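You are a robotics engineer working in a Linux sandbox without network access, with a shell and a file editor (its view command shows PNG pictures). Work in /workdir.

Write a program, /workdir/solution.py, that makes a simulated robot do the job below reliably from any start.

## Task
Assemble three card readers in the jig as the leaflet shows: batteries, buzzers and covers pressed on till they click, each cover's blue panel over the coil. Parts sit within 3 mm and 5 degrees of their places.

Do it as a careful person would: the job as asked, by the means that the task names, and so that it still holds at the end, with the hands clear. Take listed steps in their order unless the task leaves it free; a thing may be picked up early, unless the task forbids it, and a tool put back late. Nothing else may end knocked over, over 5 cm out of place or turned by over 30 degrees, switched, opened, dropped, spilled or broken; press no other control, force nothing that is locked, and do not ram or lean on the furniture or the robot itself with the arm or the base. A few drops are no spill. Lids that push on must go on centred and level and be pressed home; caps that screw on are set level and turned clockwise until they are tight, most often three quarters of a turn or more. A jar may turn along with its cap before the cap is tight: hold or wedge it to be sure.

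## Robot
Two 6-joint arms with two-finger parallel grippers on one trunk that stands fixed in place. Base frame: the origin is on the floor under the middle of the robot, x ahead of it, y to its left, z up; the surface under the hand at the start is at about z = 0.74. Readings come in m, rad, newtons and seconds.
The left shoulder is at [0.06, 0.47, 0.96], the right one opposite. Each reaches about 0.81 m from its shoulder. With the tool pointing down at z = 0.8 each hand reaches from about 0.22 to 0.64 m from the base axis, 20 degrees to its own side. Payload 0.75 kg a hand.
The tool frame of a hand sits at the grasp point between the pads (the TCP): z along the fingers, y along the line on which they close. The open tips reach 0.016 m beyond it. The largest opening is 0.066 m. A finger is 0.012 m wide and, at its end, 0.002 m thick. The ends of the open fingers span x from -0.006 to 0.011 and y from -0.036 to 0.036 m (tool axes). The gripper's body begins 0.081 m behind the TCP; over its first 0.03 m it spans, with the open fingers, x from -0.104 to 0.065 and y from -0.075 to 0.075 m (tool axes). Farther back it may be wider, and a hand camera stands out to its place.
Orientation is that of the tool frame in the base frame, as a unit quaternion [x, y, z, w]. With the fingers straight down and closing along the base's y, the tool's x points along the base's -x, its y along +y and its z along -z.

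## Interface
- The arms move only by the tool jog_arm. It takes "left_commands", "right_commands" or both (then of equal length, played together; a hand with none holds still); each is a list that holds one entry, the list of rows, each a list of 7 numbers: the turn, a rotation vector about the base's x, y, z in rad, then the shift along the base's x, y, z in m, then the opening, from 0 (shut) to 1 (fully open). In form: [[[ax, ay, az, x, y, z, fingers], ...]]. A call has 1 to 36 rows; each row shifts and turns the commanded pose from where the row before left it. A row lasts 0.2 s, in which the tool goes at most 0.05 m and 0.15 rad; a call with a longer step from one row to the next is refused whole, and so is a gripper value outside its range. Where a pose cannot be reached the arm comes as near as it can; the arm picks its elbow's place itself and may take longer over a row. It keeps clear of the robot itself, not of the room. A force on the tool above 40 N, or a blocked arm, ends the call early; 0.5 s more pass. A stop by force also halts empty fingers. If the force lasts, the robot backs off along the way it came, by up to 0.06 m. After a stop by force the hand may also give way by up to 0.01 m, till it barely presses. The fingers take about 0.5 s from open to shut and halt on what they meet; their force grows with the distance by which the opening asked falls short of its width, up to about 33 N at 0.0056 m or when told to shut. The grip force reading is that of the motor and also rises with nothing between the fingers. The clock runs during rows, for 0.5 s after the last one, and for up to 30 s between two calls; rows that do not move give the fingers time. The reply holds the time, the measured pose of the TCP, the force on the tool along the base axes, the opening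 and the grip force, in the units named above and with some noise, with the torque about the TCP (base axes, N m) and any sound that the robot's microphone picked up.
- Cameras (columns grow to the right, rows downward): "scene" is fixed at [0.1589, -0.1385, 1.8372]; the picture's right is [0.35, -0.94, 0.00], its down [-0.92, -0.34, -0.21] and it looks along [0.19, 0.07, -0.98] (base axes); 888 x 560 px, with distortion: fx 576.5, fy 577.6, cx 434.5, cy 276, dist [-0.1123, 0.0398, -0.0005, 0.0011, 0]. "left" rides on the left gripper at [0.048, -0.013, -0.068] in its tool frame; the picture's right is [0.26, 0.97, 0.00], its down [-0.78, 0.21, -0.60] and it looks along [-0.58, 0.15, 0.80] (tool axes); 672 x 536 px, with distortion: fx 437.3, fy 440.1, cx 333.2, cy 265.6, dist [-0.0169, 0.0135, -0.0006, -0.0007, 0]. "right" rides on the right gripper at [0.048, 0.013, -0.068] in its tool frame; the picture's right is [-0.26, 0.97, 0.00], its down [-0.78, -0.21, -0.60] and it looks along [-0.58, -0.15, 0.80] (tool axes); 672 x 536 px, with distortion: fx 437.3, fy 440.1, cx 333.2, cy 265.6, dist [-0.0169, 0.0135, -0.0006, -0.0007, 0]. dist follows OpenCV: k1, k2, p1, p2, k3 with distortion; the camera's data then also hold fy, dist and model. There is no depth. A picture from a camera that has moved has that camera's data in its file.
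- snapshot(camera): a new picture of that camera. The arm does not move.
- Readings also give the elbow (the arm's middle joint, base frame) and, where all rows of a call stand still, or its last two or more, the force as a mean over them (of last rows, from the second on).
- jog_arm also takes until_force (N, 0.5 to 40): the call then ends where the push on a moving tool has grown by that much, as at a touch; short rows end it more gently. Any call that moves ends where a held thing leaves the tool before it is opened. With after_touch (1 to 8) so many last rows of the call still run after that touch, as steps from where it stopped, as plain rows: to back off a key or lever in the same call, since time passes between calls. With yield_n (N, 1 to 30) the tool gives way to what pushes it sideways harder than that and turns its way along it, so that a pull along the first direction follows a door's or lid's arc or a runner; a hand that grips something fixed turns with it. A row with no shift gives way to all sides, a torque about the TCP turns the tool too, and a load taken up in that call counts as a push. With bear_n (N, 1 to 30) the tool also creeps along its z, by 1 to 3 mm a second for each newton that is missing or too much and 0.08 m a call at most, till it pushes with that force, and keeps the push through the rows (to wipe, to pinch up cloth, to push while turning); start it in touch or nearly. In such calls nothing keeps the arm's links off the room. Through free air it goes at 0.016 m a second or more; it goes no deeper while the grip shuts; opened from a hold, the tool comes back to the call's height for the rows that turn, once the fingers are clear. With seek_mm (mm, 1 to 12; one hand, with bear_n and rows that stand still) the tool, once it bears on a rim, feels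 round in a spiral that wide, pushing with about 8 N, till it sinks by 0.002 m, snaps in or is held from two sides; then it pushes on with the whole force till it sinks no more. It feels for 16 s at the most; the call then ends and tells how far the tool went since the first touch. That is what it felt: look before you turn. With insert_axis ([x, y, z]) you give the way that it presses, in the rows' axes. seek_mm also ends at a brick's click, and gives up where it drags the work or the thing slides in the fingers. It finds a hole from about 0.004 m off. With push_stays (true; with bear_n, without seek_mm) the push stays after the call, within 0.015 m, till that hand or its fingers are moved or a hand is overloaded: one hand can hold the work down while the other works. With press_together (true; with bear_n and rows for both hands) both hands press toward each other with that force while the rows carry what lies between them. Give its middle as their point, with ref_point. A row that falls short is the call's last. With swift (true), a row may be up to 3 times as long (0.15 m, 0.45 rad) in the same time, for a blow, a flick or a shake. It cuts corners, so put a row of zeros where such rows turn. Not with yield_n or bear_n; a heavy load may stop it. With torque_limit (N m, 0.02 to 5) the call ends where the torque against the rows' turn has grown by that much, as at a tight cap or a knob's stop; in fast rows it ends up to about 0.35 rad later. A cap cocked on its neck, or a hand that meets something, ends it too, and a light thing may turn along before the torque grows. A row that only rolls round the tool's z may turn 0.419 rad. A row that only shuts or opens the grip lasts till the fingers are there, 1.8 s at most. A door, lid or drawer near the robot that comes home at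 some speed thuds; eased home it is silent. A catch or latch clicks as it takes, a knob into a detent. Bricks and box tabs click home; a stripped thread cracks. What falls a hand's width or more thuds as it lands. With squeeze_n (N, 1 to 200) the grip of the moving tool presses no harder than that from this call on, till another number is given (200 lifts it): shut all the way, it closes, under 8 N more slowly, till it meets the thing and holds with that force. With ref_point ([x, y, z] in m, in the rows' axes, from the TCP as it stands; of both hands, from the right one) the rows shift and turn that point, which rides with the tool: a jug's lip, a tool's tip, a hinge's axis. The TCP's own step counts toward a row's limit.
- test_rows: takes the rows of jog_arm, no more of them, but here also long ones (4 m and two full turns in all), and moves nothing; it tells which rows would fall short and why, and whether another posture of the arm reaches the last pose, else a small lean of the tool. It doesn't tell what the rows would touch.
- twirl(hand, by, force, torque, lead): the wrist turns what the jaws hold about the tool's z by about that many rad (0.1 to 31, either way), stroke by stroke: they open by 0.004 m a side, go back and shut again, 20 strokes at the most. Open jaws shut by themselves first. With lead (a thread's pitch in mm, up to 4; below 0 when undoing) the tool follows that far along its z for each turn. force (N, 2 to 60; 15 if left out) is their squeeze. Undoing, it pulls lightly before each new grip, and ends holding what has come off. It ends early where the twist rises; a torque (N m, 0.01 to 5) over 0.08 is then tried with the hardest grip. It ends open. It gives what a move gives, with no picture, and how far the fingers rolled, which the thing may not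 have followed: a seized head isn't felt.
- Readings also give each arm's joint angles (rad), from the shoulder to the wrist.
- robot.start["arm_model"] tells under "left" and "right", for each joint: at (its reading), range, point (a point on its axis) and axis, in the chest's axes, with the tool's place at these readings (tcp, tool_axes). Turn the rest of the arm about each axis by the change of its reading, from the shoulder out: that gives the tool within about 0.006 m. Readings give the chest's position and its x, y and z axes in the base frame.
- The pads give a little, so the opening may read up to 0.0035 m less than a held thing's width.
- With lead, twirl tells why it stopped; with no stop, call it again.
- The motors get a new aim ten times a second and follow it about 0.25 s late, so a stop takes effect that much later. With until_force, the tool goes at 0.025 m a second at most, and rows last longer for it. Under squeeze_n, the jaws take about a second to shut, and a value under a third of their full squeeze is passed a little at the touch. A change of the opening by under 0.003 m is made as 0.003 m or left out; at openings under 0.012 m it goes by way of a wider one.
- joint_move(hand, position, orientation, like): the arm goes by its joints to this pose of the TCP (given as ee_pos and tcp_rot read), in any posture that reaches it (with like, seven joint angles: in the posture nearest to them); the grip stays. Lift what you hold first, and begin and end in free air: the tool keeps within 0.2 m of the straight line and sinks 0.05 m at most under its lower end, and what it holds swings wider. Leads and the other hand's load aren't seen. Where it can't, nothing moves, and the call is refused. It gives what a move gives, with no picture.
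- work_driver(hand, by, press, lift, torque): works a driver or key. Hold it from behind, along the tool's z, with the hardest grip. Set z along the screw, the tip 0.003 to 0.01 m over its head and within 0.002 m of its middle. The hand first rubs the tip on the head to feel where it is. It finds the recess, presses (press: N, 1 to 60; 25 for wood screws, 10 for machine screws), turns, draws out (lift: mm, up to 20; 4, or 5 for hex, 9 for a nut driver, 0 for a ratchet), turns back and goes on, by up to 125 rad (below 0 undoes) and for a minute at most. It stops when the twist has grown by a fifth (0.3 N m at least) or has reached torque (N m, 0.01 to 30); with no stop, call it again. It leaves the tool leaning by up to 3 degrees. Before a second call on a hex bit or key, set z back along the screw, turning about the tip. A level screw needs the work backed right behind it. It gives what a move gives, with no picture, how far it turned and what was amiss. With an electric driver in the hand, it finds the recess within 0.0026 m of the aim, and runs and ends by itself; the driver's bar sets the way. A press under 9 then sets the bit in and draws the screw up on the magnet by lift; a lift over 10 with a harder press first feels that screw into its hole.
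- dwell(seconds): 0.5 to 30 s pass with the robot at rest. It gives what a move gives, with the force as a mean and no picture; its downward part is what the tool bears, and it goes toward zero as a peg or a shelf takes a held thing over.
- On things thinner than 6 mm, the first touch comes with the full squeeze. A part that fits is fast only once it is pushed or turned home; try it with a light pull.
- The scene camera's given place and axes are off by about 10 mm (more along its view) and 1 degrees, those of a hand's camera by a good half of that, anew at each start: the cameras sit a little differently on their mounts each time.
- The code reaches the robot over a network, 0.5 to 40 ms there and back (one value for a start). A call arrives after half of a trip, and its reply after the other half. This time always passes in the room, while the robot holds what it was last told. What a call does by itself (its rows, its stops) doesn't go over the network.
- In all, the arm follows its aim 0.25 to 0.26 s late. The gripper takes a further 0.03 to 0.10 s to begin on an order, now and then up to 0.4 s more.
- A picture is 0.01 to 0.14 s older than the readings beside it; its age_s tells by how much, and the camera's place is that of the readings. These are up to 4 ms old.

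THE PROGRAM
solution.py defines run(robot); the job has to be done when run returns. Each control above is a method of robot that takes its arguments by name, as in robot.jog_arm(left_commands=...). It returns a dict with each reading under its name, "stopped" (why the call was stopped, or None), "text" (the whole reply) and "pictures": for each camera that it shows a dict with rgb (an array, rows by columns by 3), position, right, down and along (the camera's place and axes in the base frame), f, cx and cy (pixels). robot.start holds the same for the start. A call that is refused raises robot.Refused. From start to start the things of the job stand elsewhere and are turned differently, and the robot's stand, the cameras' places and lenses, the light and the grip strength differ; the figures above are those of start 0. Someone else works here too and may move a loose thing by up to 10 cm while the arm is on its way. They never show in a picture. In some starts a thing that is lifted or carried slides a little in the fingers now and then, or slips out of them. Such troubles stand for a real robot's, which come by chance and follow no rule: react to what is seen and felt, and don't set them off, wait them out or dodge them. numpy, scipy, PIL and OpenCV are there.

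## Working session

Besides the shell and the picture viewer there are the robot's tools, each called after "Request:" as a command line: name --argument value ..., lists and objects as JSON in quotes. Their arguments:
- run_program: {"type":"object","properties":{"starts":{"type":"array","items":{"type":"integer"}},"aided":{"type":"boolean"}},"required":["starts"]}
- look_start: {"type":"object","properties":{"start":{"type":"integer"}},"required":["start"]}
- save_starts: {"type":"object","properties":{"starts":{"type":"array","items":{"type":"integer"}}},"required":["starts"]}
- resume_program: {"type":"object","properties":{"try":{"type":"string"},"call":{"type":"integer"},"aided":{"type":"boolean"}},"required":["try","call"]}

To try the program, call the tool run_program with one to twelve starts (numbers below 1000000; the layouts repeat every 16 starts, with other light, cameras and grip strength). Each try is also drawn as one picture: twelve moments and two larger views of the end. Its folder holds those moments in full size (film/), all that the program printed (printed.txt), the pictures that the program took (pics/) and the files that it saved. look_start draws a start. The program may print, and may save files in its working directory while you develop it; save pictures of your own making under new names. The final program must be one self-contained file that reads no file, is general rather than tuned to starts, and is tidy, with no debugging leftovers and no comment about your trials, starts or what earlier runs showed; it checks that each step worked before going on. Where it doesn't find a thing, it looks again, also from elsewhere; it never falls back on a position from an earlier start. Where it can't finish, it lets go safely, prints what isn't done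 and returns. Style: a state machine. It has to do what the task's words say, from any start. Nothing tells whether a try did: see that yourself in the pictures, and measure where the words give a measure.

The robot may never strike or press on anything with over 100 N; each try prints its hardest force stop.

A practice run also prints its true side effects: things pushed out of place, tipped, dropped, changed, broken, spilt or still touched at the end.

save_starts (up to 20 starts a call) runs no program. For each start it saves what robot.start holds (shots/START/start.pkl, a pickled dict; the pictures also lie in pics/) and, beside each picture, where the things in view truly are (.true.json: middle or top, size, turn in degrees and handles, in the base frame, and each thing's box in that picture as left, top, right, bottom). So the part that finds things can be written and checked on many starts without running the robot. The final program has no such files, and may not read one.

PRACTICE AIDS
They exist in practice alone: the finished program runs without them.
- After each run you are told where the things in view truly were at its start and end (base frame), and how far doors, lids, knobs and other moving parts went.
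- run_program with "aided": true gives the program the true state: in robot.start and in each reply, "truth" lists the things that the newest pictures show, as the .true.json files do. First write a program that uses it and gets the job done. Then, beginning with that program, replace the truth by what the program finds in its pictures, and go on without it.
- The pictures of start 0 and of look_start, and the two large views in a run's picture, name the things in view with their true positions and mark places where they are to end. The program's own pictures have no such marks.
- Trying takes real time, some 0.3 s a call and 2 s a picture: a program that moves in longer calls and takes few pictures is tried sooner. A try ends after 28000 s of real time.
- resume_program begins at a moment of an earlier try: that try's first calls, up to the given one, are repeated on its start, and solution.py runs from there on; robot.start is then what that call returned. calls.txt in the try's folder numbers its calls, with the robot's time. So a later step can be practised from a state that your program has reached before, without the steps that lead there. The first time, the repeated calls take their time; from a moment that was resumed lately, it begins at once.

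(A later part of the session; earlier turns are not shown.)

Request:
run_program --starts '[151,159,160,161,162,163,164,165,166,167,168,169]' --aided true

```text
start 151: the program ran to its end; ended at 983 s after 857 calls; force stops 0; side effects: none; picture: runs/026_start151/film.png
truly, at the start (base frame, m): reader chassis middle [0.512, 0.063, 0.749], turned 76.0 degrees; reader board middle [0.36, 0.18, 0.756], turned -90.0 degrees; reader chassis middle [0.493, 0.196, 0.749], turned -167.0 degrees; reader board middle [0.363, 0.1, 0.756], turned -88.0 degrees; reader chassis middle [0.612, 0.252, 0.749], turned 39.0 degrees; reader board middle [0.363, 0.022, 0.756], turned -86.0 degrees; battery pack middle [0.337, -0.133, 0.747], turned 150.0 degrees; buzzer middle [0.385, -0.131, 0.747], turned 159.0 degrees; reader cover middle [0.433, -0.347, 0.75], turned -121.0 degrees; battery pack middle [0.329, -0.065, 0.747], turned -107.0 degrees; buzzer middle [0.489, -0.446, 0.747], turned -66.0 degrees; reader cover middle [0.374, -0.564, 0.75], turned -89.0 degrees; battery pack middle [0.636, -0.398, 0.747], turned 71.0 degrees; buzzer middle [0.325, -0.288, 0.747], turned -74.0 degrees; reader cover middle [0.499, -0.561, 0.75], turned 180.0 degrees; leaflet middle [0.672, -0.104, 0.887], turned -87.0 degrees
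truly, at the end (base frame, m): reader chassis middle [0.508, -0.05, 0.766], turned -90.0 degrees; reader board middle [0.531, -0.229, 0.774], turned -90.0 degrees; reader chassis middle [0.509, -0.139, 0.766], turned -90.0 degrees; reader chassis middle [0.509, -0.229, 0.766], turned -90.0 degrees; battery pack middle [0.479, -0.127, 0.774], turned 90.0 degrees; buzzer middle [0.477, -0.152, 0.773], turned 148.0 degrees; reader cover middle [0.509, -0.229, 0.777], turned -90.0 degrees; battery pack middle [0.479, -0.217, 0.774], turned -90.0 degrees; reader cover middle [0.508, -0.05, 0.777], turned -90.0 degrees; reader cover middle [0.509, -0.139, 0.777], turned -90.0 degrees
All three card readers are assembled.
END t=983 calls=857 cpu=103

start 159: the program ran to its end; ended at 1153 s after 1045 calls; force stops 0; side effects: none; picture: runs/026_start159/film.png
truly, at the start (base frame, m): reader chassis middle [0.514, 0.18, 0.749], turned 104.0 degrees; reader board middle [0.36, 0.277, 0.756], turned -93.0 degrees; reader chassis middle [0.519, 0.274, 0.749], turned -96.0 degrees; reader board middle [0.363, 0.2, 0.756], turned -88.0 degrees; reader chassis middle [0.543, 0.414, 0.749], turned 21.0 degrees; reader board middle [0.363, 0.122, 0.756], turned -86.0 degrees; battery pack middle [0.375, -0.17, 0.747], turned 162.0 degrees; buzzer middle [0.348, 0.004, 0.747], turned 120.0 degrees; reader cover middle [0.342, -0.254, 0.75], turned -119.0 degrees; battery pack middle [0.287, 0.153, 0.747], turned -76.0 degrees; buzzer middle [0.348, -0.108, 0.747], turned -73.0 degrees; reader cover middle [0.626, -0.353, 0.75], turned -48.0 degrees; battery pack middle [0.293, 0.009, 0.747], turned -143.0 degrees; buzzer middle [0.405, -0.075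, 0.747], turned -105.0 degrees; reader cover middle [0.431, -0.393, 0.75], turned 43.0 degrees; leaflet middle [0.673, -0.041, 0.887], turned -88.0 degrees
truly, at the end (base frame, m): reader chassis middle [0.507, -0.131, 0.766], turned -90.0 degrees; reader chassis middle [0.507, -0.041, 0.766], turned -90.0 degrees; reader chassis middle [0.509, 0.049, 0.766], turned -90.0 degrees; reader cover middle [0.509, 0.049, 0.777], turned -90.0 degrees; reader cover middle [0.507, -0.041, 0.777], turned -90.0 degrees; reader cover middle [0.507, -0.131, 0.777], turned -90.0 degrees; untested board middle [0.306, -0.846, 0.777], turned -90.0 degrees; untested board middle [0.41, -0.846, 0.777], turned -90.0 degrees
bring: the left arm was stopped: stopped in row 21 (left hand): the held thing left the tool; the commanded po
All three card readers are assembled.
END t=1153 calls=1045 cpu=101

start 160: the program ran to its end; ended at 998 s after 900 calls; force stops 0; side effects: none; picture: runs/026_start160/film.png
truly, at the start (base frame, m): reader chassis middle [0.518, 0.172, 0.749], turned -83.0 degrees; reader board middle [0.363, 0.278, 0.756], turned -93.0 degrees; reader chassis middle [0.552, 0.274, 0.749], turned -108.0 degrees; reader board middle [0.363, 0.2, 0.756], turned -88.0 degrees; reader chassis middle [0.467, 0.373, 0.749], turned 82.0 degrees; reader board middle [0.363, 0.122, 0.756], turned -86.0 degrees; battery pack middle [0.336, -0.122, 0.747], turned -59.0 degrees; buzzer middle [0.326, -0.181, 0.747], turned 144.0 degrees; reader cover middle [0.477, -0.244, 0.75], turned -94.0 degrees; battery pack middle [0.342, -0.309, 0.747], turned -17.0 degrees; buzzer middle [0.327, -0.075, 0.747], turned -95.0 degrees; reader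 cover middle [0.472, -0.375, 0.75], turned -76.0 degrees; battery pack middle [0.379, -0.014, 0.747], turned -133.0 degrees; buzzer middle [0.385, -0.43, 0.747], turned -81.0 degrees; reader cover middle [0.613, -0.454, 0.75], turned -86.0 degrees; leaflet middle [0.669, -0.013, 0.887], turned -94.0 degrees
truly, at the end (base frame, m): reader chassis middle [0.507, 0.051, 0.766], turned -90.0 degrees; reader chassis middle [0.508, -0.13, 0.766], turned -90.0 degrees; reader chassis middle [0.508, -0.04, 0.766], turned -90.0 degrees; reader cover middle [0.508, -0.13, 0.777], turned -90.0 degrees; reader cover middle [0.507, 0.051, 0.777], turned -90.0 degrees; reader cover middle [0.508, -0.04, 0.777], turned -90.0 degrees; untested board middle [0.306, -0.846, 0.777], turned -90.0 degrees; untested board middle [0.41, -0.846, 0.777], turned -90.0 degrees
All three card readers are assembled.
END t=998 calls=900 cpu=89

start 161: the program ran to its end; ended at 996 s after 877 calls; force stops 0; side effects: none; picture: runs/026_start161/film.png
truly, at the start (base frame, m): reader chassis middle [0.518, 0.267, 0.749], turned -90.0 degrees; reader board middle [0.363, 0.378, 0.756], turned -93.0 degrees; reader chassis middle [0.483, 0.368, 0.749], turned -95.0 degrees; reader board middle [0.363, 0.3, 0.756], turned -88.0 degrees; reader chassis middle [0.559, 0.546, 0.749], turned 1.0 degrees; reader board middle [0.366, 0.223, 0.756], turned -85.0 degrees; battery pack middle [0.267, 0.079, 0.747], turned 162.0 degrees; buzzer middle [0.318, 0.044, 0.747], turned 108.0 degrees; reader cover middle [0.509, -0.177, 0.75], turned -76.0 degrees; battery pack middle [0.375, 0.12, 0.747], turned 39.0 degrees; buzzer middle [0.579, -0.346, 0.747],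 turned -68.0 degrees; reader cover middle [0.327, -0.109, 0.75], turned 72.0 degrees; battery pack middle [0.585, -0.266, 0.747], turned 100.0 degrees; buzzer middle [0.427, -0.296, 0.747], turned -155.0 degrees; reader cover middle [0.387, -0.392, 0.75], turned 35.0 degrees; leaflet middle [0.685, 0.058, 0.887], turned -89.0 degrees
truly, at the end (base frame, m): reader chassis middle [0.509, 0.059, 0.766], turned -90.0 degrees; reader chassis middle [0.508, -0.03, 0.766], turned -90.0 degrees; reader chassis middle [0.509, 0.15, 0.766], turned -90.0 degrees; reader cover middle [0.509, 0.059, 0.777], turned -90.0 degrees; reader cover middle [0.508, -0.03, 0.777], turned -90.0 degrees; reader cover middle [0.509, 0.15, 0.777], turned -90.0 degrees; untested board middle [0.306, -0.746, 0.777], turned -90.0 degrees; untested board middle [0.41, -0.746, 0.777], turned -90.0 degrees; untested board middle [0.306, -0.82, 0.777], turned -90.0 degrees; small board tray middle [0.358, -0.82, 0.772], turned -90.0 degrees; untested board middle [0.41, -0.82, 0.777], turned -90.0 degrees
All three card readers are assembled.
END t=996 calls=877 cpu=94

start 162: the program ran to its end; ended at 1063 s after 946 calls; force stops 0; side effects: none; picture: runs/026_start162/film.png
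truly, at the start (base frame, m): reader chassis middle [0.479, 0.257, 0.749], turned -82.0 degrees; reader board middle [0.363, 0.378, 0.756], turned -93.0 degrees; reader chassis middle [0.53, 0.361, 0.749], turned -104.0 degrees; reader board middle [0.363, 0.3, 0.756], turned -88.0 degrees; reader chassis middle [0.593, 0.496, 0.749], turned 100.0 degrees; reader board middle [0.364, 0.227, 0.756], turned -88.0 degrees; battery pack middle [0.304, 0.063, 0.747], turned 132.0 degrees; buzzer middle [0.29, -0.078, 0.747], turned -84.0 degrees; reader cover middle [0.496, -0.207, 0.75], turned 140.0 degrees; battery pack middle [0.295, 0.157, 0.747], turned 91.0 degrees; buzzer middle [0.336, -0.053, 0.747], turned 164.0 degrees; reader cover middle [0.416, -0.368, 0.75], turned -179.0 degrees; battery pack middle [0.401, 0.056, 0.747], turned 0.0 degrees; buzzer middle [0.334, -0.107, 0.747], turned 157.0 degrees; reader cover middle [0.34, -0.207, 0.75], turned 166.0 degrees; leaflet middle [0.682, 0.06, 0.887], turned -90.0 degrees
truly, at the end (base frame, m): reader chassis middle [0.508, 0.15, 0.766], turned -90.0 degrees; reader chassis middle [0.508, 0.06, 0.766], turned -90.0 degrees; reader chassis middle [0.508, -0.03, 0.766], turned -90.0 degrees; reader cover middle [0.508, 0.15, 0.777], turned -90.0 degrees; reader cover middle [0.508, -0.03, 0.777], turned -90.0 degrees; reader cover middle [0.508, 0.06, 0.777], turned -90.0 degrees; untested board middle [0.306, -0.746, 0.777], turned -90.0 degrees; untested board middle [0.41, -0.746, 0.777], turned -90.0 degrees; untested board middle [0.306, -0.82, 0.777], turned -90.0 degrees; small board tray middle [0.358, -0.82, 0.772], turned -90.0 degrees; untested board middle [0.41, -0.82, 0.777], turned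 -90.0 degrees
All three card readers are assembled.
END t=1063 calls=946 cpu=98

start 163: the program ran to its end; ended at 1015 s after 864 calls; force stops 0; side effects: none; picture: runs/026_start163/film.png
truly, at the start (base frame, m): reader chassis middle [0.478, 0.229, 0.749], turned -115.0 degrees; reader board middle [0.363, 0.328, 0.756], turned -93.0 degrees; reader chassis middle [0.656, 0.354, 0.749], turned 111.0 degrees; reader board middle [0.361, 0.253, 0.756], turned -91.0 degrees; reader chassis middle [0.489, 0.448, 0.749], turned 119.0 degrees; reader board middle [0.36, 0.166, 0.756], turned -89.0 degrees; battery pack middle [0.292, -0.146, 0.747], turned 101.0 degrees; buzzer middle [0.351, 0.036, 0.747], turned -84.0 degrees; reader cover middle [0.399, -0.167, 0.75], turned 76.0 degrees; battery pack middle [0.39, -0.029, 0.747], turned -112.0 degrees; buzzer middle [0.376, 0.082, 0.747], turned -61.0 degrees; reader cover middle [0.639, -0.299, 0.75], turned 2.0 degrees; battery pack middle [0.372, -0.25, 0.747], turned -86.0 degrees; buzzer middle [0.417, -0.349, 0.747], turned -63.0 degrees; reader cover middle [0.478, -0.454, 0.75], turned 109.0 degrees; leaflet middle [0.666, 0.025, 0.887], turned -89.0 degrees
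truly, at the end (base frame, m): reader chassis middle [0.507, 0.01, 0.766], turned -90.0 degrees; reader chassis middle [0.508, -0.079, 0.766], turned -90.0 degrees; reader chassis middle [0.508, 0.1, 0.766], turned -90.0 degrees; reader cover middle [0.508, -0.079, 0.777], turned -90.0 degrees; reader cover middle [0.508, 0.1, 0.777], turned -90.0 degrees; reader cover middle [0.507, 0.01, 0.777], turned -90.0 degrees; untested board middle [0.306, -0.796, 0.777], turned -90.0 degrees; untested board middle [0.41, -0.796, 0.777], turned -90.0 degrees; untested board middle [0.306, -0.87, 0.777], turned -90.0 degrees
All three card readers are assembled.
END t=1015 calls=864 cpu=92

start 164: the program ran to its end; ended at 1202 s after 998 calls; force stops 0; side effects: none; picture: runs/026_start164/film.png
truly, at the start (base frame, m): reader chassis middle [0.692, 0.456, 0.749], turned 142.0 degrees; reader board middle [0.413, 0.278, 0.756], turned -93.0 degrees; reader chassis middle [0.638, 0.239, 0.749], turned -126.0 degrees; reader board middle [0.413, 0.2, 0.756], turned -88.0 degrees; reader chassis middle [0.474, 0.398, 0.749], turned -9.0 degrees; reader board middle [0.413, 0.123, 0.756], turned -89.0 degrees; battery pack middle [0.487, -0.341, 0.747], turned -8.0 degrees; buzzer middle [0.514, -0.473, 0.747], turned 136.0 degrees; reader cover middle [0.428, -0.529, 0.75], turned 134.0 degrees; battery pack middle [0.436, 0.042, 0.747], turned -156.0 degrees; buzzer middle [0.453, -0.431, 0.747], turned 52.0 degrees; reader cover middle [0.604, -0.421, 0.75], turned 5.0 degrees; battery pack middle [0.333, 0.162, 0.747], turned 160.0 degrees; buzzer middle [0.332, -0.037, 0.747], turned 162.0 degrees; reader cover middle [0.481, -0.258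, 0.75], turned 94.0 degrees; leaflet middle [0.722, -0.071, 0.887], turned -88.0 degrees
truly, at the end (base frame, m): reader chassis middle [0.558, -0.04, 0.766], turned -90.0 degrees; reader chassis middle [0.559, -0.129, 0.766], turned -90.0 degrees; reader chassis middle [0.557, 0.051, 0.766], turned -90.0 degrees; reader cover middle [0.557, 0.051, 0.777], turned -90.0 degrees; reader cover middle [0.558, -0.04, 0.777], turned -90.0 degrees; reader cover middle [0.559, -0.129, 0.777], turned -90.0 degrees; untested board middle [0.356, -0.846, 0.777], turned -90.0 degrees
grip: the left arm was stopped: stopped in row 6 (left hand): the held thing left the tool; the commanded pose
All three card readers are assembled.
END t=1202 calls=998 cpu=105

start 165: the program ran to its end; ended at 898 s after 818 calls; force stops 0; side effects: none; picture: runs/026_start165/film.png
truly, at the start (base frame, m): reader chassis middle [0.29, 0.105, 0.749], turned -2.0 degrees; reader board middle [0.362, 0.231, 0.756], turned -98.0 degrees; reader chassis middle [0.396, 0.386, 0.749], turned 109.0 degrees; reader board middle [0.363, 0.15, 0.756], turned -88.0 degrees; reader chassis middle [0.535, 0.257, 0.749], turned -128.0 degrees; reader board middle [0.363, 0.072, 0.756], turned -86.0 degrees; battery pack middle [0.296, -0.105, 0.747], turned 92.0 degrees; buzzer middle [0.585, -0.302, 0.747], turned -30.0 degrees; reader cover middle [0.507, -0.288, 0.75], turned -29.0 degrees; battery pack middle [0.331, -0.182, 0.747], turned -68.0 degrees; buzzer middle [0.487, -0.519, 0.747], turned -47.0 degrees; reader cover middle [0.424, -0.4, 0.75], turned -92.0 degrees; battery pack middle [0.467, 0.101, 0.747], turned -139.0 degrees; buzzer middle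 [0.402, -0.115, 0.747], turned -145.0 degrees; reader cover middle [0.612, -0.465, 0.75], turned -80.0 degrees; leaflet middle [0.687, -0.097, 0.887], turned -90.0 degrees
truly, at the end (base frame, m): reader chassis middle [0.509, -0.09, 0.766], turned -90.0 degrees; reader chassis middle [0.508, 0.0, 0.766], turned -90.0 degrees; reader board middle [0.53, -0.001, 0.774], turned -90.0 degrees; reader chassis middle [0.508, -0.18, 0.766], turned -90.0 degrees; reader cover middle [0.508, -0.18, 0.777], turned -90.0 degrees; reader cover middle [0.508, 0.0, 0.777], turned -90.0 degrees; battery pack middle [0.478, 0.012, 0.774], turned 90.0 degrees; reader cover middle [0.509, -0.09, 0.777], turned -90.0 degrees
All three card readers are assembled.
END t=898 calls=818 cpu=89

start 166: the program ran to its end; ended at 941 s after 881 calls; force stops 0; side effects: none; picture: runs/026_start166/film.png
truly, at the start (base frame, m): reader chassis middle [0.47, 0.144, 0.749], turned 55.0 degrees; reader board middle [0.313, 0.228, 0.756], turned -93.0 degrees; reader chassis middle [0.299, 0.351, 0.749], turned 164.0 degrees; reader board middle [0.313, 0.15, 0.756], turned -88.0 degrees; reader chassis middle [0.421, 0.303, 0.749], turned -7.0 degrees; reader board middle [0.313, 0.072, 0.756], turned -86.0 degrees; battery pack middle [0.321, -0.085, 0.747], turned -140.0 degrees; buzzer middle [0.392, -0.394, 0.747], turned -101.0 degrees; reader cover middle [0.339, -0.336, 0.75], turned -92.0 degrees; battery pack middle [0.341, -0.469, 0.747], turned -46.0 degrees; buzzer middle [0.59, -0.37, 0.747], turned -172.0 degrees; reader cover middle [0.46, -0.385, 0.75], turned -8.0 degrees; battery pack middle [0.31, -0.224, 0.747], turned -135.0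 degrees; buzzer middle [0.26, -0.118, 0.747], turned -178.0 degrees; reader cover middle [0.442, -0.571, 0.75], turned 33.0 degrees; leaflet middle [0.611, -0.088, 0.887], turned -90.0 degrees
truly, at the end (base frame, m): reader chassis middle [0.458, -0.09, 0.766], turned -90.0 degrees; reader board middle [0.481, -0.179, 0.774], turned -90.0 degrees; reader chassis middle [0.458, -0.18, 0.766], turned -90.0 degrees; reader chassis middle [0.458, 0.0, 0.766], turned -90.0 degrees; reader board middle [0.481, -0.089, 0.774], turned -90.0 degrees; reader cover middle [0.458, 0.0, 0.777], turned -90.0 degrees; reader cover middle [0.458, -0.18, 0.777], turned -90.0 degrees; buzzer middle [0.426, -0.192, 0.773], turned 155.0 degrees; reader cover middle [0.458, -0.09, 0.777], turned -90.0 degrees
All three card readers are assembled.
END t=941 calls=881 cpu=94

start 167: the program ran to its end; ended at 1100 s after 942 calls; force stops 0; side effects: none; picture: runs/026_start167/film.png
truly, at the start (base frame, m): reader chassis middle [0.512, 0.063, 0.749], turned 76.0 degrees; reader board middle [0.36, 0.18, 0.756], turned -90.0 degrees; reader chassis middle [0.493, 0.196, 0.749], turned -167.0 degrees; reader board middle [0.363, 0.1, 0.756], turned -88.0 degrees; reader chassis middle [0.612, 0.252, 0.749], turned 39.0 degrees; reader board middle [0.363, 0.022, 0.756], turned -86.0 degrees; battery pack middle [0.337, -0.133, 0.747], turned 150.0 degrees; buzzer middle [0.385, -0.131, 0.747], turned 159.0 degrees; reader cover middle [0.433, -0.347, 0.75], turned -121.0 degrees; battery pack middle [0.329, -0.065, 0.747], turned -107.0 degrees; buzzer middle [0.489, -0.446, 0.747], turned -66.0 degrees; reader cover middle [0.374, -0.564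, 0.75], turned -89.0 degrees; battery pack middle [0.636, -0.398, 0.747], turned 71.0 degrees; buzzer middle [0.325, -0.288, 0.747], turned -74.0 degrees; reader cover middle [0.499, -0.561, 0.75], turned 180.0 degrees; leaflet middle [0.672, -0.104, 0.887], turned -87.0 degrees
truly, at the end (base frame, m): reader chassis middle [0.507, -0.051, 0.766], turned -90.0 degrees; reader board middle [0.529, -0.23, 0.774], turned -90.0 degrees; reader chassis middle [0.507, -0.141, 0.766], turned -90.0 degrees; reader chassis middle [0.507, -0.23, 0.766], turned -90.0 degrees; battery pack middle [0.477, -0.128, 0.774], turned 90.0 degrees; buzzer middle [0.475, -0.153, 0.773], turned 149.0 degrees; reader cover middle [0.507, -0.23, 0.777], turned -90.0 degrees; battery pack middle [0.477, -0.217, 0.774], turned -90.0 degrees; reader cover middle [0.507, -0.051, 0.777], turned -90.0 degrees; reader cover middle [0.507, -0.141, 0.777], turned -90.0 degrees
All three card readers are assembled.
END t=1100 calls=942 cpu=111

start 168: the program ran to its end; ended at 907 s after 778 calls; force stops 0; side effects: none; picture: runs/026_start168/film.png
truly, at the start (base frame, m): reader chassis middle [0.432, 0.275, 0.749], turned 78.0 degrees; reader board middle [0.313, 0.383, 0.756], turned -92.0 degrees; reader chassis middle [0.472, 0.372, 0.749], turned -85.0 degrees; reader board middle [0.313, 0.3, 0.756], turned -88.0 degrees; reader chassis middle [0.6, 0.511, 0.749], turned -149.0 degrees; reader board middle [0.311, 0.219, 0.756], turned -90.0 degrees; battery pack middle [0.245, 0.147, 0.747], turned 95.0 degrees; buzzer middle [0.523, -0.384, 0.747], turned 10.0 degrees; reader cover middle [0.559, -0.248, 0.75], turned -60.0 degrees; battery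 pack middle [0.401, -0.153, 0.747], turned 6.0 degrees; buzzer middle [0.316, -0.101, 0.747], turned -136.0 degrees; reader cover middle [0.328, -0.195, 0.75], turned 168.0 degrees; battery pack middle [0.249, -0.013, 0.747], turned 146.0 degrees; buzzer middle [0.593, -0.373, 0.747], turned -29.0 degrees; reader cover middle [0.319, -0.334, 0.75], turned 85.0 degrees; leaflet middle [0.613, 0.06, 0.887], turned -89.0 degrees
truly, at the end (base frame, m): reader chassis middle [0.458, 0.149, 0.766], turned -90.0 degrees; reader chassis middle [0.458, 0.061, 0.766], turned -90.0 degrees; reader chassis middle [0.458, -0.029, 0.766], turned -90.0 degrees; reader cover middle [0.458, 0.149, 0.777], turned -90.0 degrees; reader cover middle [0.458, 0.061, 0.777], turned -90.0 degrees; reader cover middle [0.458, -0.029, 0.777], turned -90.0 degrees; untested board middle [0.256, -0.746, 0.777], turned -90.0 degrees; untested board middle [0.36, -0.746, 0.777], turned -90.0 degrees; small board tray middle [0.308, -0.82, 0.772], turned -90.0 degrees
All three card readers are assembled.
END t=907 calls=778 cpu=84

start 169: the program ran to its end; ended at 1021 s after 903 calls; force stops 0; side effects: none; picture: runs/026_start169/film.png
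truly, at the start (base frame, m): reader chassis middle [0.486, 0.198, 0.749], turned 152.0 degrees; reader board middle [0.363, 0.278, 0.756], turned -93.0 degrees; reader chassis middle [0.275, 0.236, 0.749], turned -179.0 degrees; reader board middle [0.361, 0.2, 0.756], turned -93.0 degrees; reader chassis middle [0.651, 0.432, 0.749], turned -159.0 degrees; reader board middle [0.363, 0.122, 0.756], turned -86.0 degrees; battery pack middle [0.352, -0.03, 0.747], turned -58.0 degrees; buzzer middle [0.299, -0.144, 0.747], turned 69.0 degrees; reader cover middle [0.391, -0.186, 0.75], turned -122.0 degrees; battery pack middle [0.359, -0.348, 0.747], turned -16.0 degrees; buzzer middle [0.29, -0.345, 0.747], turned 83.0 degrees; reader cover middle [0.54, -0.346, 0.75], turned -117.0 degrees; battery pack middle [0.302, 0.025, 0.747], turned -9.0 degrees; buzzer middle [0.487, -0.216, 0.747], turned 50.0 degrees; reader cover middle [0.501, -0.516, 0.75], turned 132.0 degrees; leaflet middle [0.675, -0.003, 0.887], turned -89.0 degrees
truly, at the end (base frame, m): reader chassis middle [0.508, 0.05, 0.766], turned -90.0 degrees; reader chassis middle [0.508, -0.13, 0.766], turned -90.0 degrees; reader chassis middle [0.507, -0.041, 0.766], turned -90.0 degrees; reader cover middle [0.508, -0.13, 0.777], turned -90.0 degrees; reader cover middle [0.507, -0.041, 0.777], turned -90.0 degrees; reader cover middle [0.508, 0.05, 0.777], turned -90.0 degrees; untested board middle [0.306, -0.846, 0.777], turned -90.0 degrees; untested board middle [0.41, -0.846, 0.777], turned -90.0 degrees
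All three card readers are assembled.
END t=1021 calls=903 cpu=91
```

```bash
cd /workdir; cat dev/t5.py
```

```text
exec(open('/workdir/dev/rp.py').read())
# truth of one kind at some calls
for a in sys.argv[2:]:
    r,n=a.split(':'); R=Run(r); print(a,[(list(np.round(np.array(t['centre'])*1e3).astype(int).tolist()),t.get('yaw'),t.get('tilt',0)) for t in truth_at(R,int(n)) if KIND.get(t['name'])==sys.argv[1]])
```

```bash
cd /workdir; cat src/a_geo.py src/b_shape.py src/c_parts.py
```

```text
import cv2
import numpy as np
from scipy.spatial import ConvexHull
from scipy.spatial.transform import Rotation

MM = 0.001
DEG = np.pi / 180
TABLE_Z = 0.74
UP = np.array([0.0, 0.0, 1.0])


# ---------------------------------------------------------------- geometry

def spin(vector):
    return cv2.Rodrigues(np.array(vector, float))[0]


def rot_x(angle):
    return spin([angle, 0, 0])


def rot_y(angle):
    return spin([0, angle, 0])


def rot_z(angle):
    return spin([0, 0, angle])


def turn_of(matrix):
    return Rotation.from_matrix(matrix[:3, :3]).as_rotvec()


def frame(position=(0, 0, 0), rotation=None):
    pose = np.eye(4)
    pose[:3, 3] = position
    if rotation is not None:
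        pose[:3, :3] = rotation
    return pose


def adjoint(pose):
    """Takes a small step (shift, turn) from the pose's own frame to its parent's."""
    rotation = pose[:3, :3]
    return np.block([[rotation, np.cross(pose[:3, 3], rotation.T).T], [np.zeros((3, 3)), rotation]])


def inv(pose):
    return frame(-pose[:3, :3].T @ pose[:3, 3], pose[:3, :3].T)


def carry(pose, points):
    return np.asarray(points) @ pose[:3, :3].T + pose[:3, 3]


def step(six):
    return frame(six[:3], spin(six[3:]))


def six_of(pose):
    return np.r_[pose[:3, 3], turn_of(pose)]


def pose_error(pose, goal):
    """The shift and the turn, in the parent's axes, that take a pose to a goal."""
    return np.r_[goal[:3, 3] - pose[:3, 3], turn_of(goal[:3, :3] @ pose[:3, :3].T)]


def shifted(pose, shift):
    return frame(pose[:3, 3] + shift, pose[:3, :3])


def levelled(pose):
    return frame(pose[:3, 3], rot_z(yaw_of(pose)))


def spread_of(shift, turn):
    """Six standard deviations from millimetres and degrees, each given as one number or three."""
    return np.r_[np.broadcast_to(shift, 3) * MM, np.broadcast_to(turn, 3) * DEG]


def yaw_of(pose):
    return np.arctan2(pose[1, 0] - pose[0, 1], pose[0, 0] + pose[1, 1])


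def tilt_of(pose):
    return np.arccos(np.clip(pose[2, 2], -1, 1))


def wrap(angle, period=2 * np.pi):
    return (angle + period / 2) % period - period / 2


def norm(vector):
    return np.linalg.norm(vector, axis=-1)


def unit(vector):
    return vector / np.maximum(norm(vector), 1e-12)[..., None]


# ------------------------------------------------------------------ shapes

PAINTS = {
    'table': (170, 142, 118), 'grey': (152, 152, 158), 'gold': (175, 140, 60), 'white': (225, 222, 220),
    'navy': (62, 80, 135), 'blue': (72, 115, 180), 'sky': (115, 175, 222), 'yellow': (215, 190, 45),
    'green': (155, 170, 110), 'pale': (185, 192, 165), 'black': (48, 46, 48), 'finger': (48, 46, 46),
    'any': (128, 128, 128), 'shade': (120, 120, 126),
}
PAINT_INDEX = {name: i for i, name in enumerate(PAINTS)}
PAINT_RGB = np.array(list(PAINTS.values()), float)


def rect(x0, x1, y0, y1):
    return np.array([[x0, y0], [x1, y0], [x1, y1], [x0, y1]], float)


def rounded(x0, x1, y0, y1, radius, steps=4):
    centres = rect(x0 + radius, x1 - radius, y0 + radius, y1 - radius)
    angles = np.pi * (1 + np.arange(4)[:, None] / 2 + np.linspace(0, 0.5, steps + 1))
    return (centres[:, None] + radius * np.stack([np.cos(angles), np.sin(angles)], -1)).reshape(-1, 2)


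def circle(x, y, radius, steps=24):
    angles = np.arange(steps) * 2 * np.pi / steps
    return np.c_[x + radius * np.cos(angles), y + radius * np.sin(angles)]


class Shape:
    """A union of convex prisms, given in mm, with the edges that a camera can see."""

    def __init__(self):
        self.planes, self.paints, self.edges, self.sides, self.corners = [], [], [], [], []

    def prism(self, paint, outline, z0, z1, top=None, edges=True, flat=False):
        count = len(outline)
        low = np.c_[outline, np.full(count, z0)] * MM
        high = np.c_[outline if top is None else top, np.full(count, z1)] * MM
        low_next, high_next = np.roll(low, -1, 0), np.roll(high, -1, 0)
        walls = unit(np.cross(low_next - low + high_next - high, high - low))
        self.planes.append(np.vstack([np.c_[walls, (walls * low).sum(1)], [*UP, z1 * MM], [*-UP, -z0 * MM]]))
        self.paints.append(PAINT_INDEX[paint])
        self.corners.append(np.vstack([low, high]))
        if edges:
            ups = np.tile(UP, (count, 1))
            self.edges.append(np.stack([high, high_next], 1))
            self.sides.append(np.stack([walls, ups], 1))
            if not flat:
                self.edges += [np.stack([low, low_next], 1), np.stack([low, high], 1)]
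                self.sides += [np.stack([walls, -ups], 1), np.stack([walls, np.roll(walls, 1, 0)], 1)]
        return self

    def box(self, paint, x0, x1, y0, y1, z0, z1):
        return self.prism(paint, rect(*sorted((x0, x1)), *sorted((y0, y1))), z0, z1)

    def wall(self, paint, x0, x1, y0, y1, z0, z1, slope, cuts):
        """A box whose top `slope` mm are drawn in by `cuts` on its four sides."""
        outer = np.array([x0, x1, y0, y1], float)
        inner = outer + np.array(cuts) * np.sign([x1 - x0, x0 - x1, y1 - y0, y0 - y1])
        outlines = [rect(*sorted(o[:2]), *sorted(o[2:])) for o in (outer, inner)]
        return self.prism(paint, outlines[0], z0, z1 - slope).prism(paint, outlines[0], z1 - slope, z1, outlines[1])

    def mark(self, paint, outline, z):
        return self.prism(paint, outline, z - 0.02, z + 0.03, flat=True)

    def done(self):
        self.starts = np.cumsum([0] + [len(p) for p in self.planes[:-1]])
        self.solid_of = np.repeat(np.arange(len(self.planes)), [len(p) for p in self.planes])
        self.planes = np.vstack(self.planes).astype(np.float32)
        self.paints = np.array(self.paints)
        self.edges, self.sides = np.vstack(self.edges), np.vstack(self.sides)
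        corners = np.vstack(self.corners)
        self.low, self.high = corners.min(0), corners.max(0)
        self.middle, self.radius = (self.low + self.high) / 2, norm(self.high - self.low) / 2
        return self

    def turned(self, rotation):
        """The pose of the shape turned about its middle."""
        return frame(self.middle - rotation @ self.middle, rotation)

    def resting(self, rotation):
        """The same, with its lowest point at the height of zero."""
        return shifted(self.turned(rotation), -self.heights(self.turned(rotation)).min() * UP)

    def heights(self, pose):
        return carry(pose, np.vstack(self.corners))[:, 2]

    def distance(self, points, enough=0.02):
        """The least distance of some points from the shape, below zero inside it; never too great."""
        outside = norm(points - np.clip(points, self.low, self.high))
        near = points[outside < enough]
        if len(near) == 0:
            return outside.min()
        heights = self.planes[:, :3] @ near.T - self.planes[:, 3:]
        return min(np.maximum.reduceat(heights, self.starts).min(), enough)

    def cast(self, origin, rays):
        """Depth, paint and normal of the first hit of each ray; the depth is infinite at a miss."""
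        depth, paint, normal = np.full(len(rays), np.inf), np.zeros(len(rays), int), np.zeros((len(rays), 3))
        with np.errstate(divide='ignore', invalid='ignore'):
            a, b = (self.low - origin) / rays, (self.high - origin) / rays
            near = np.flatnonzero(np.minimum(a, b).max(1) <= np.maximum(a, b).min(1))
            if len(near) == 0:
                return depth, paint, normal
            rate = self.planes[:, :3] @ rays[near].T.astype(np.float32)
            reach = (self.planes[:, 3] - self.planes[:, :3] @ origin).astype(np.float32)[:, None] / rate
        entering = np.where(rate < 0, reach, np.float32(-9))
        leaving = np.where(rate >= 0, reach, np.float32(9))
        ends = np.r_[self.starts[1:], len(self.planes)]
        enter = np.array([entering[a:b].max(0) for a, b in zip(self.starts, ends)])
        leave = np.array([leaving[a:b].min(0) for a, b in zip(self.starts, ends)])
        enter[~((enter <= leave) & (leave > 0))] = np.inf
        solid = enter.argmin(0)
        entering[self.solid_of[:, None] != solid] = -99
        depth[near] = np.maximum(enter.min(0), 0)
        paint[near] = self.paints[solid]
        normal[near] = self.planes[entering.argmax(0), :3]
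        return depth, paint, normal

    def outline(self, eye, spacing):
        """Edge numbers and fractions along them of points on the creases and silhouettes seen from `eye`."""
        facing = np.einsum('esk,ek->es', self.sides, eye - self.edges.mean(1)) > 0
        crease = (self.sides[:, 0] * self.sides[:, 1]).sum(1) < np.cos(25 * DEG)
        shown = np.flatnonzero((facing[:, 0] != facing[:, 1]) | (facing.all(1) & crease))
        lengths = norm(self.edges[shown, 1] - self.edges[shown, 0])
        counts = np.diff(np.floor(np.r_[0, np.cumsum(lengths)] / spacing)).astype(int)
        edge = np.repeat(shown, counts)
        rank = np.arange(len(edge)) - np.repeat(np.cumsum(counts) - counts, counts)
        return edge, (rank + 0.5) / np.repeat(counts, counts)

    def along(self, edge, fraction):
        start, span = self.edges[edge, 0], self.edges[edge, 1] - self.edges[edge, 0]
        return start + fraction[:, None] * span, unit(span)


# Part frames: x to the right, y toward the coil end, z up from the underside; mm.

SMALL, LARGE = ('battery', 'buzzer'), ('chassis', 'cover')
NEST_PITCH = 90
PAD_TOP = 17


def jig_shape(masked=False):
    shape = Shape().wall('blue', -135, 135, -75, 75, 0, 12, 1, (1, 1, 1, 1))
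    for x in (-NEST_PITCH, 0, NEST_PITCH):
        shape.box('white', x - 20, x + 20, -46, 46, 12, PAD_TOP)
        if masked:
            shape.box('any', x - 27, x + 27, -56, 56, 12, 32)
        shape.wall('yellow', x - 5, x + 5, -61.9, -49.9, 12, 23, 2.5, (1.5,) * 4)
        for a in (-1, 1):
            for b in (-1, 1):
                shape.wall('white', x + a * 27.6, x + a * 32.6, b * 40, b * 61.6, 12, 23, 2.8, (1.7,) * 4)
                shape.wall('white', x + a * 14, x + a * 32.6, b * 56.6, b * 61.6, 12, 23, 2.8, (1.7,) * 4)
    return shape.done()


def chassis_shape():
    shape, rim = Shape(), rounded(-27, 27, -56, 56, 4)
    shape.prism('grey', np.vstack([[[-27, -49], [27, -49]], rim[10:]]), 0.3, 8.9)
    shape.prism('grey', np.vstack([rim[:5], [[-6.1, -56], [-6.1, -49], [-27, -49]]]), 0.3, 8.9)
    shape.prism('grey', np.vstack([rim[5:10], [[27, -49], [6.1, -49], [6.1, -56]]]), 0.3, 8.9)
    shape.box('grey', -15.85, 15.85, -1.85, 45.9, 8.9, 11.9)
    tall, low = (8.9, 18, 1.7, (0.95,) * 4), (8.9, 13.9, 1.5, (0.72,) * 4)
    shape.wall('grey', -24.4, 24.4, 50.65, 53.4, *tall).wall('grey', -24.4, -21.65, 38, 53.4, *tall)
    shape.wall('grey', 11.65, 24.4, 34.65, 53.4, *tall)
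    for k in (-1, 1):
        shape.wall('grey', k * 21.65, k * 24.4, -9.4, 2.85, *tall).wall('grey', k * 10.1, k * 24.4, -9.4, -6.65, *tall)
        shape.wall('grey', -12.5 + k * 9.6, -12.5 + k * 11.7, -48.8, -11.4, *low)
        shape.wall('grey', -24.2, -0.8, -30.1 + k * 16.6, -30.1 + k * 18.7, *low)
        shape.wall('grey', k * 12.15, k * 24.4, -53.4, -50.4, 8.9, 14.4, 1.5, (0.9,) * 4)
        shape.mark('gold', rect(-15.5, -9.5, -32.1 + k * 11, -28.1 + k * 11), 8.9)
    shape.prism('grey', circle(12.5, -32.05, 10.85), 8.9, 14.1).mark('shade', circle(12.5, -32.05, 8.4), 14.1)
    return shape.done()


def board_shape():
    def oval(a, b):
        ring = circle(0, 0, 1)
        return np.sign(ring) * np.abs(ring) ** 0.78 * [a, b] + [-4.75, 14.35]

    shape = Shape()
    for paint, z0, z1 in (('black', 0, 2.6), ('green', 2.6, 4.4)):
        shape.box(paint, -21, 21, -28, 12, z0, z1).box(paint, -21, 11.05, 12, 28, z0, z1)
    shape.prism('black', oval(13.35, 10.25), 4.4, 10.3).mark('pale', oval(10.15, 7.1), 10.3)
    shape.box('black', -12.2, -3.45, -18.4, -9.5, 4.4, 6.2).box('black', 9.5, 16.45, -0.5, 4.5, 4.4, 5.7)
    return shape.box('black', 7.2, 12.9, -20.9, -16.9, 4.4, 5.8).done()


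def battery_shape():
    body = rect(-9, 9, -16, 16)
    return Shape().prism('sky', rect(-7.8, 7.8, -14.8, 14.8), 0, 1.45, body).prism('sky', body, 1.45, 14).done()


def buzzer_shape():
    shape = Shape().prism('black', circle(0, 0, 7, 32), 0, 1.5, circle(0, 0, 8, 32))
    return shape.prism('black', circle(0, 0, 8, 32), 1.5, 14).mark('gold', circle(0, 0, 1.7, 12), 14).done()


def cover_shape():
    shape = Shape().prism('white', rounded(-27, 27, -56, 56, 4), 0.2, 21)
    shape.mark('navy', rounded(-21.9, 21.9, 11.35, 51.2, 3.9), 21)
    for y in (-26, -30, -34, -38):
        shape.mark('black', rect(6.05, 19.05, y - 0.6, y + 0.6), 21)
    return shape.done()


def leaflet_shape():
    return Shape().prism('white', rect(-210, 210, -60, -55), 0.5, 295, rect(-210, 210, 19, 24)).done()


def finger_section(opening, back):
    """The outline of one finger, `back` mm behind its tip, in the tool's frame."""
    return rect(-1.53 - 0.36 * back, 8.5 + 0.2 * back, opening / 2 + 0.1 * back, opening / 2 + 1.67 + 0.43 * back)


def fingers_shape(opening):
    shape = Shape()
    for side in (1, -1):
        tip, middle, root = ((finger_section(opening / MM, back) * [1, side])[::side] for back in (0, 46, 66))
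        shape.prism('finger', middle, -30, 16, tip).prism('finger', root, -50, -30, middle, edges=False)
    return shape.done()


SHAPES = {'jig': jig_shape(), 'leaflet': leaflet_shape(), 'chassis': chassis_shape(), 'board': board_shape(),
          'battery': battery_shape(), 'buzzer': buzzer_shape(), 'cover': cover_shape()}
SEARCH_SHAPES = {**SHAPES, 'jig': jig_shape(masked=True)}
TUMBLED_SHAPES = {**SHAPES, 'battery': Shape().box('sky', -9, 9, -16, 16, 0.2, 14.6).done()}
```

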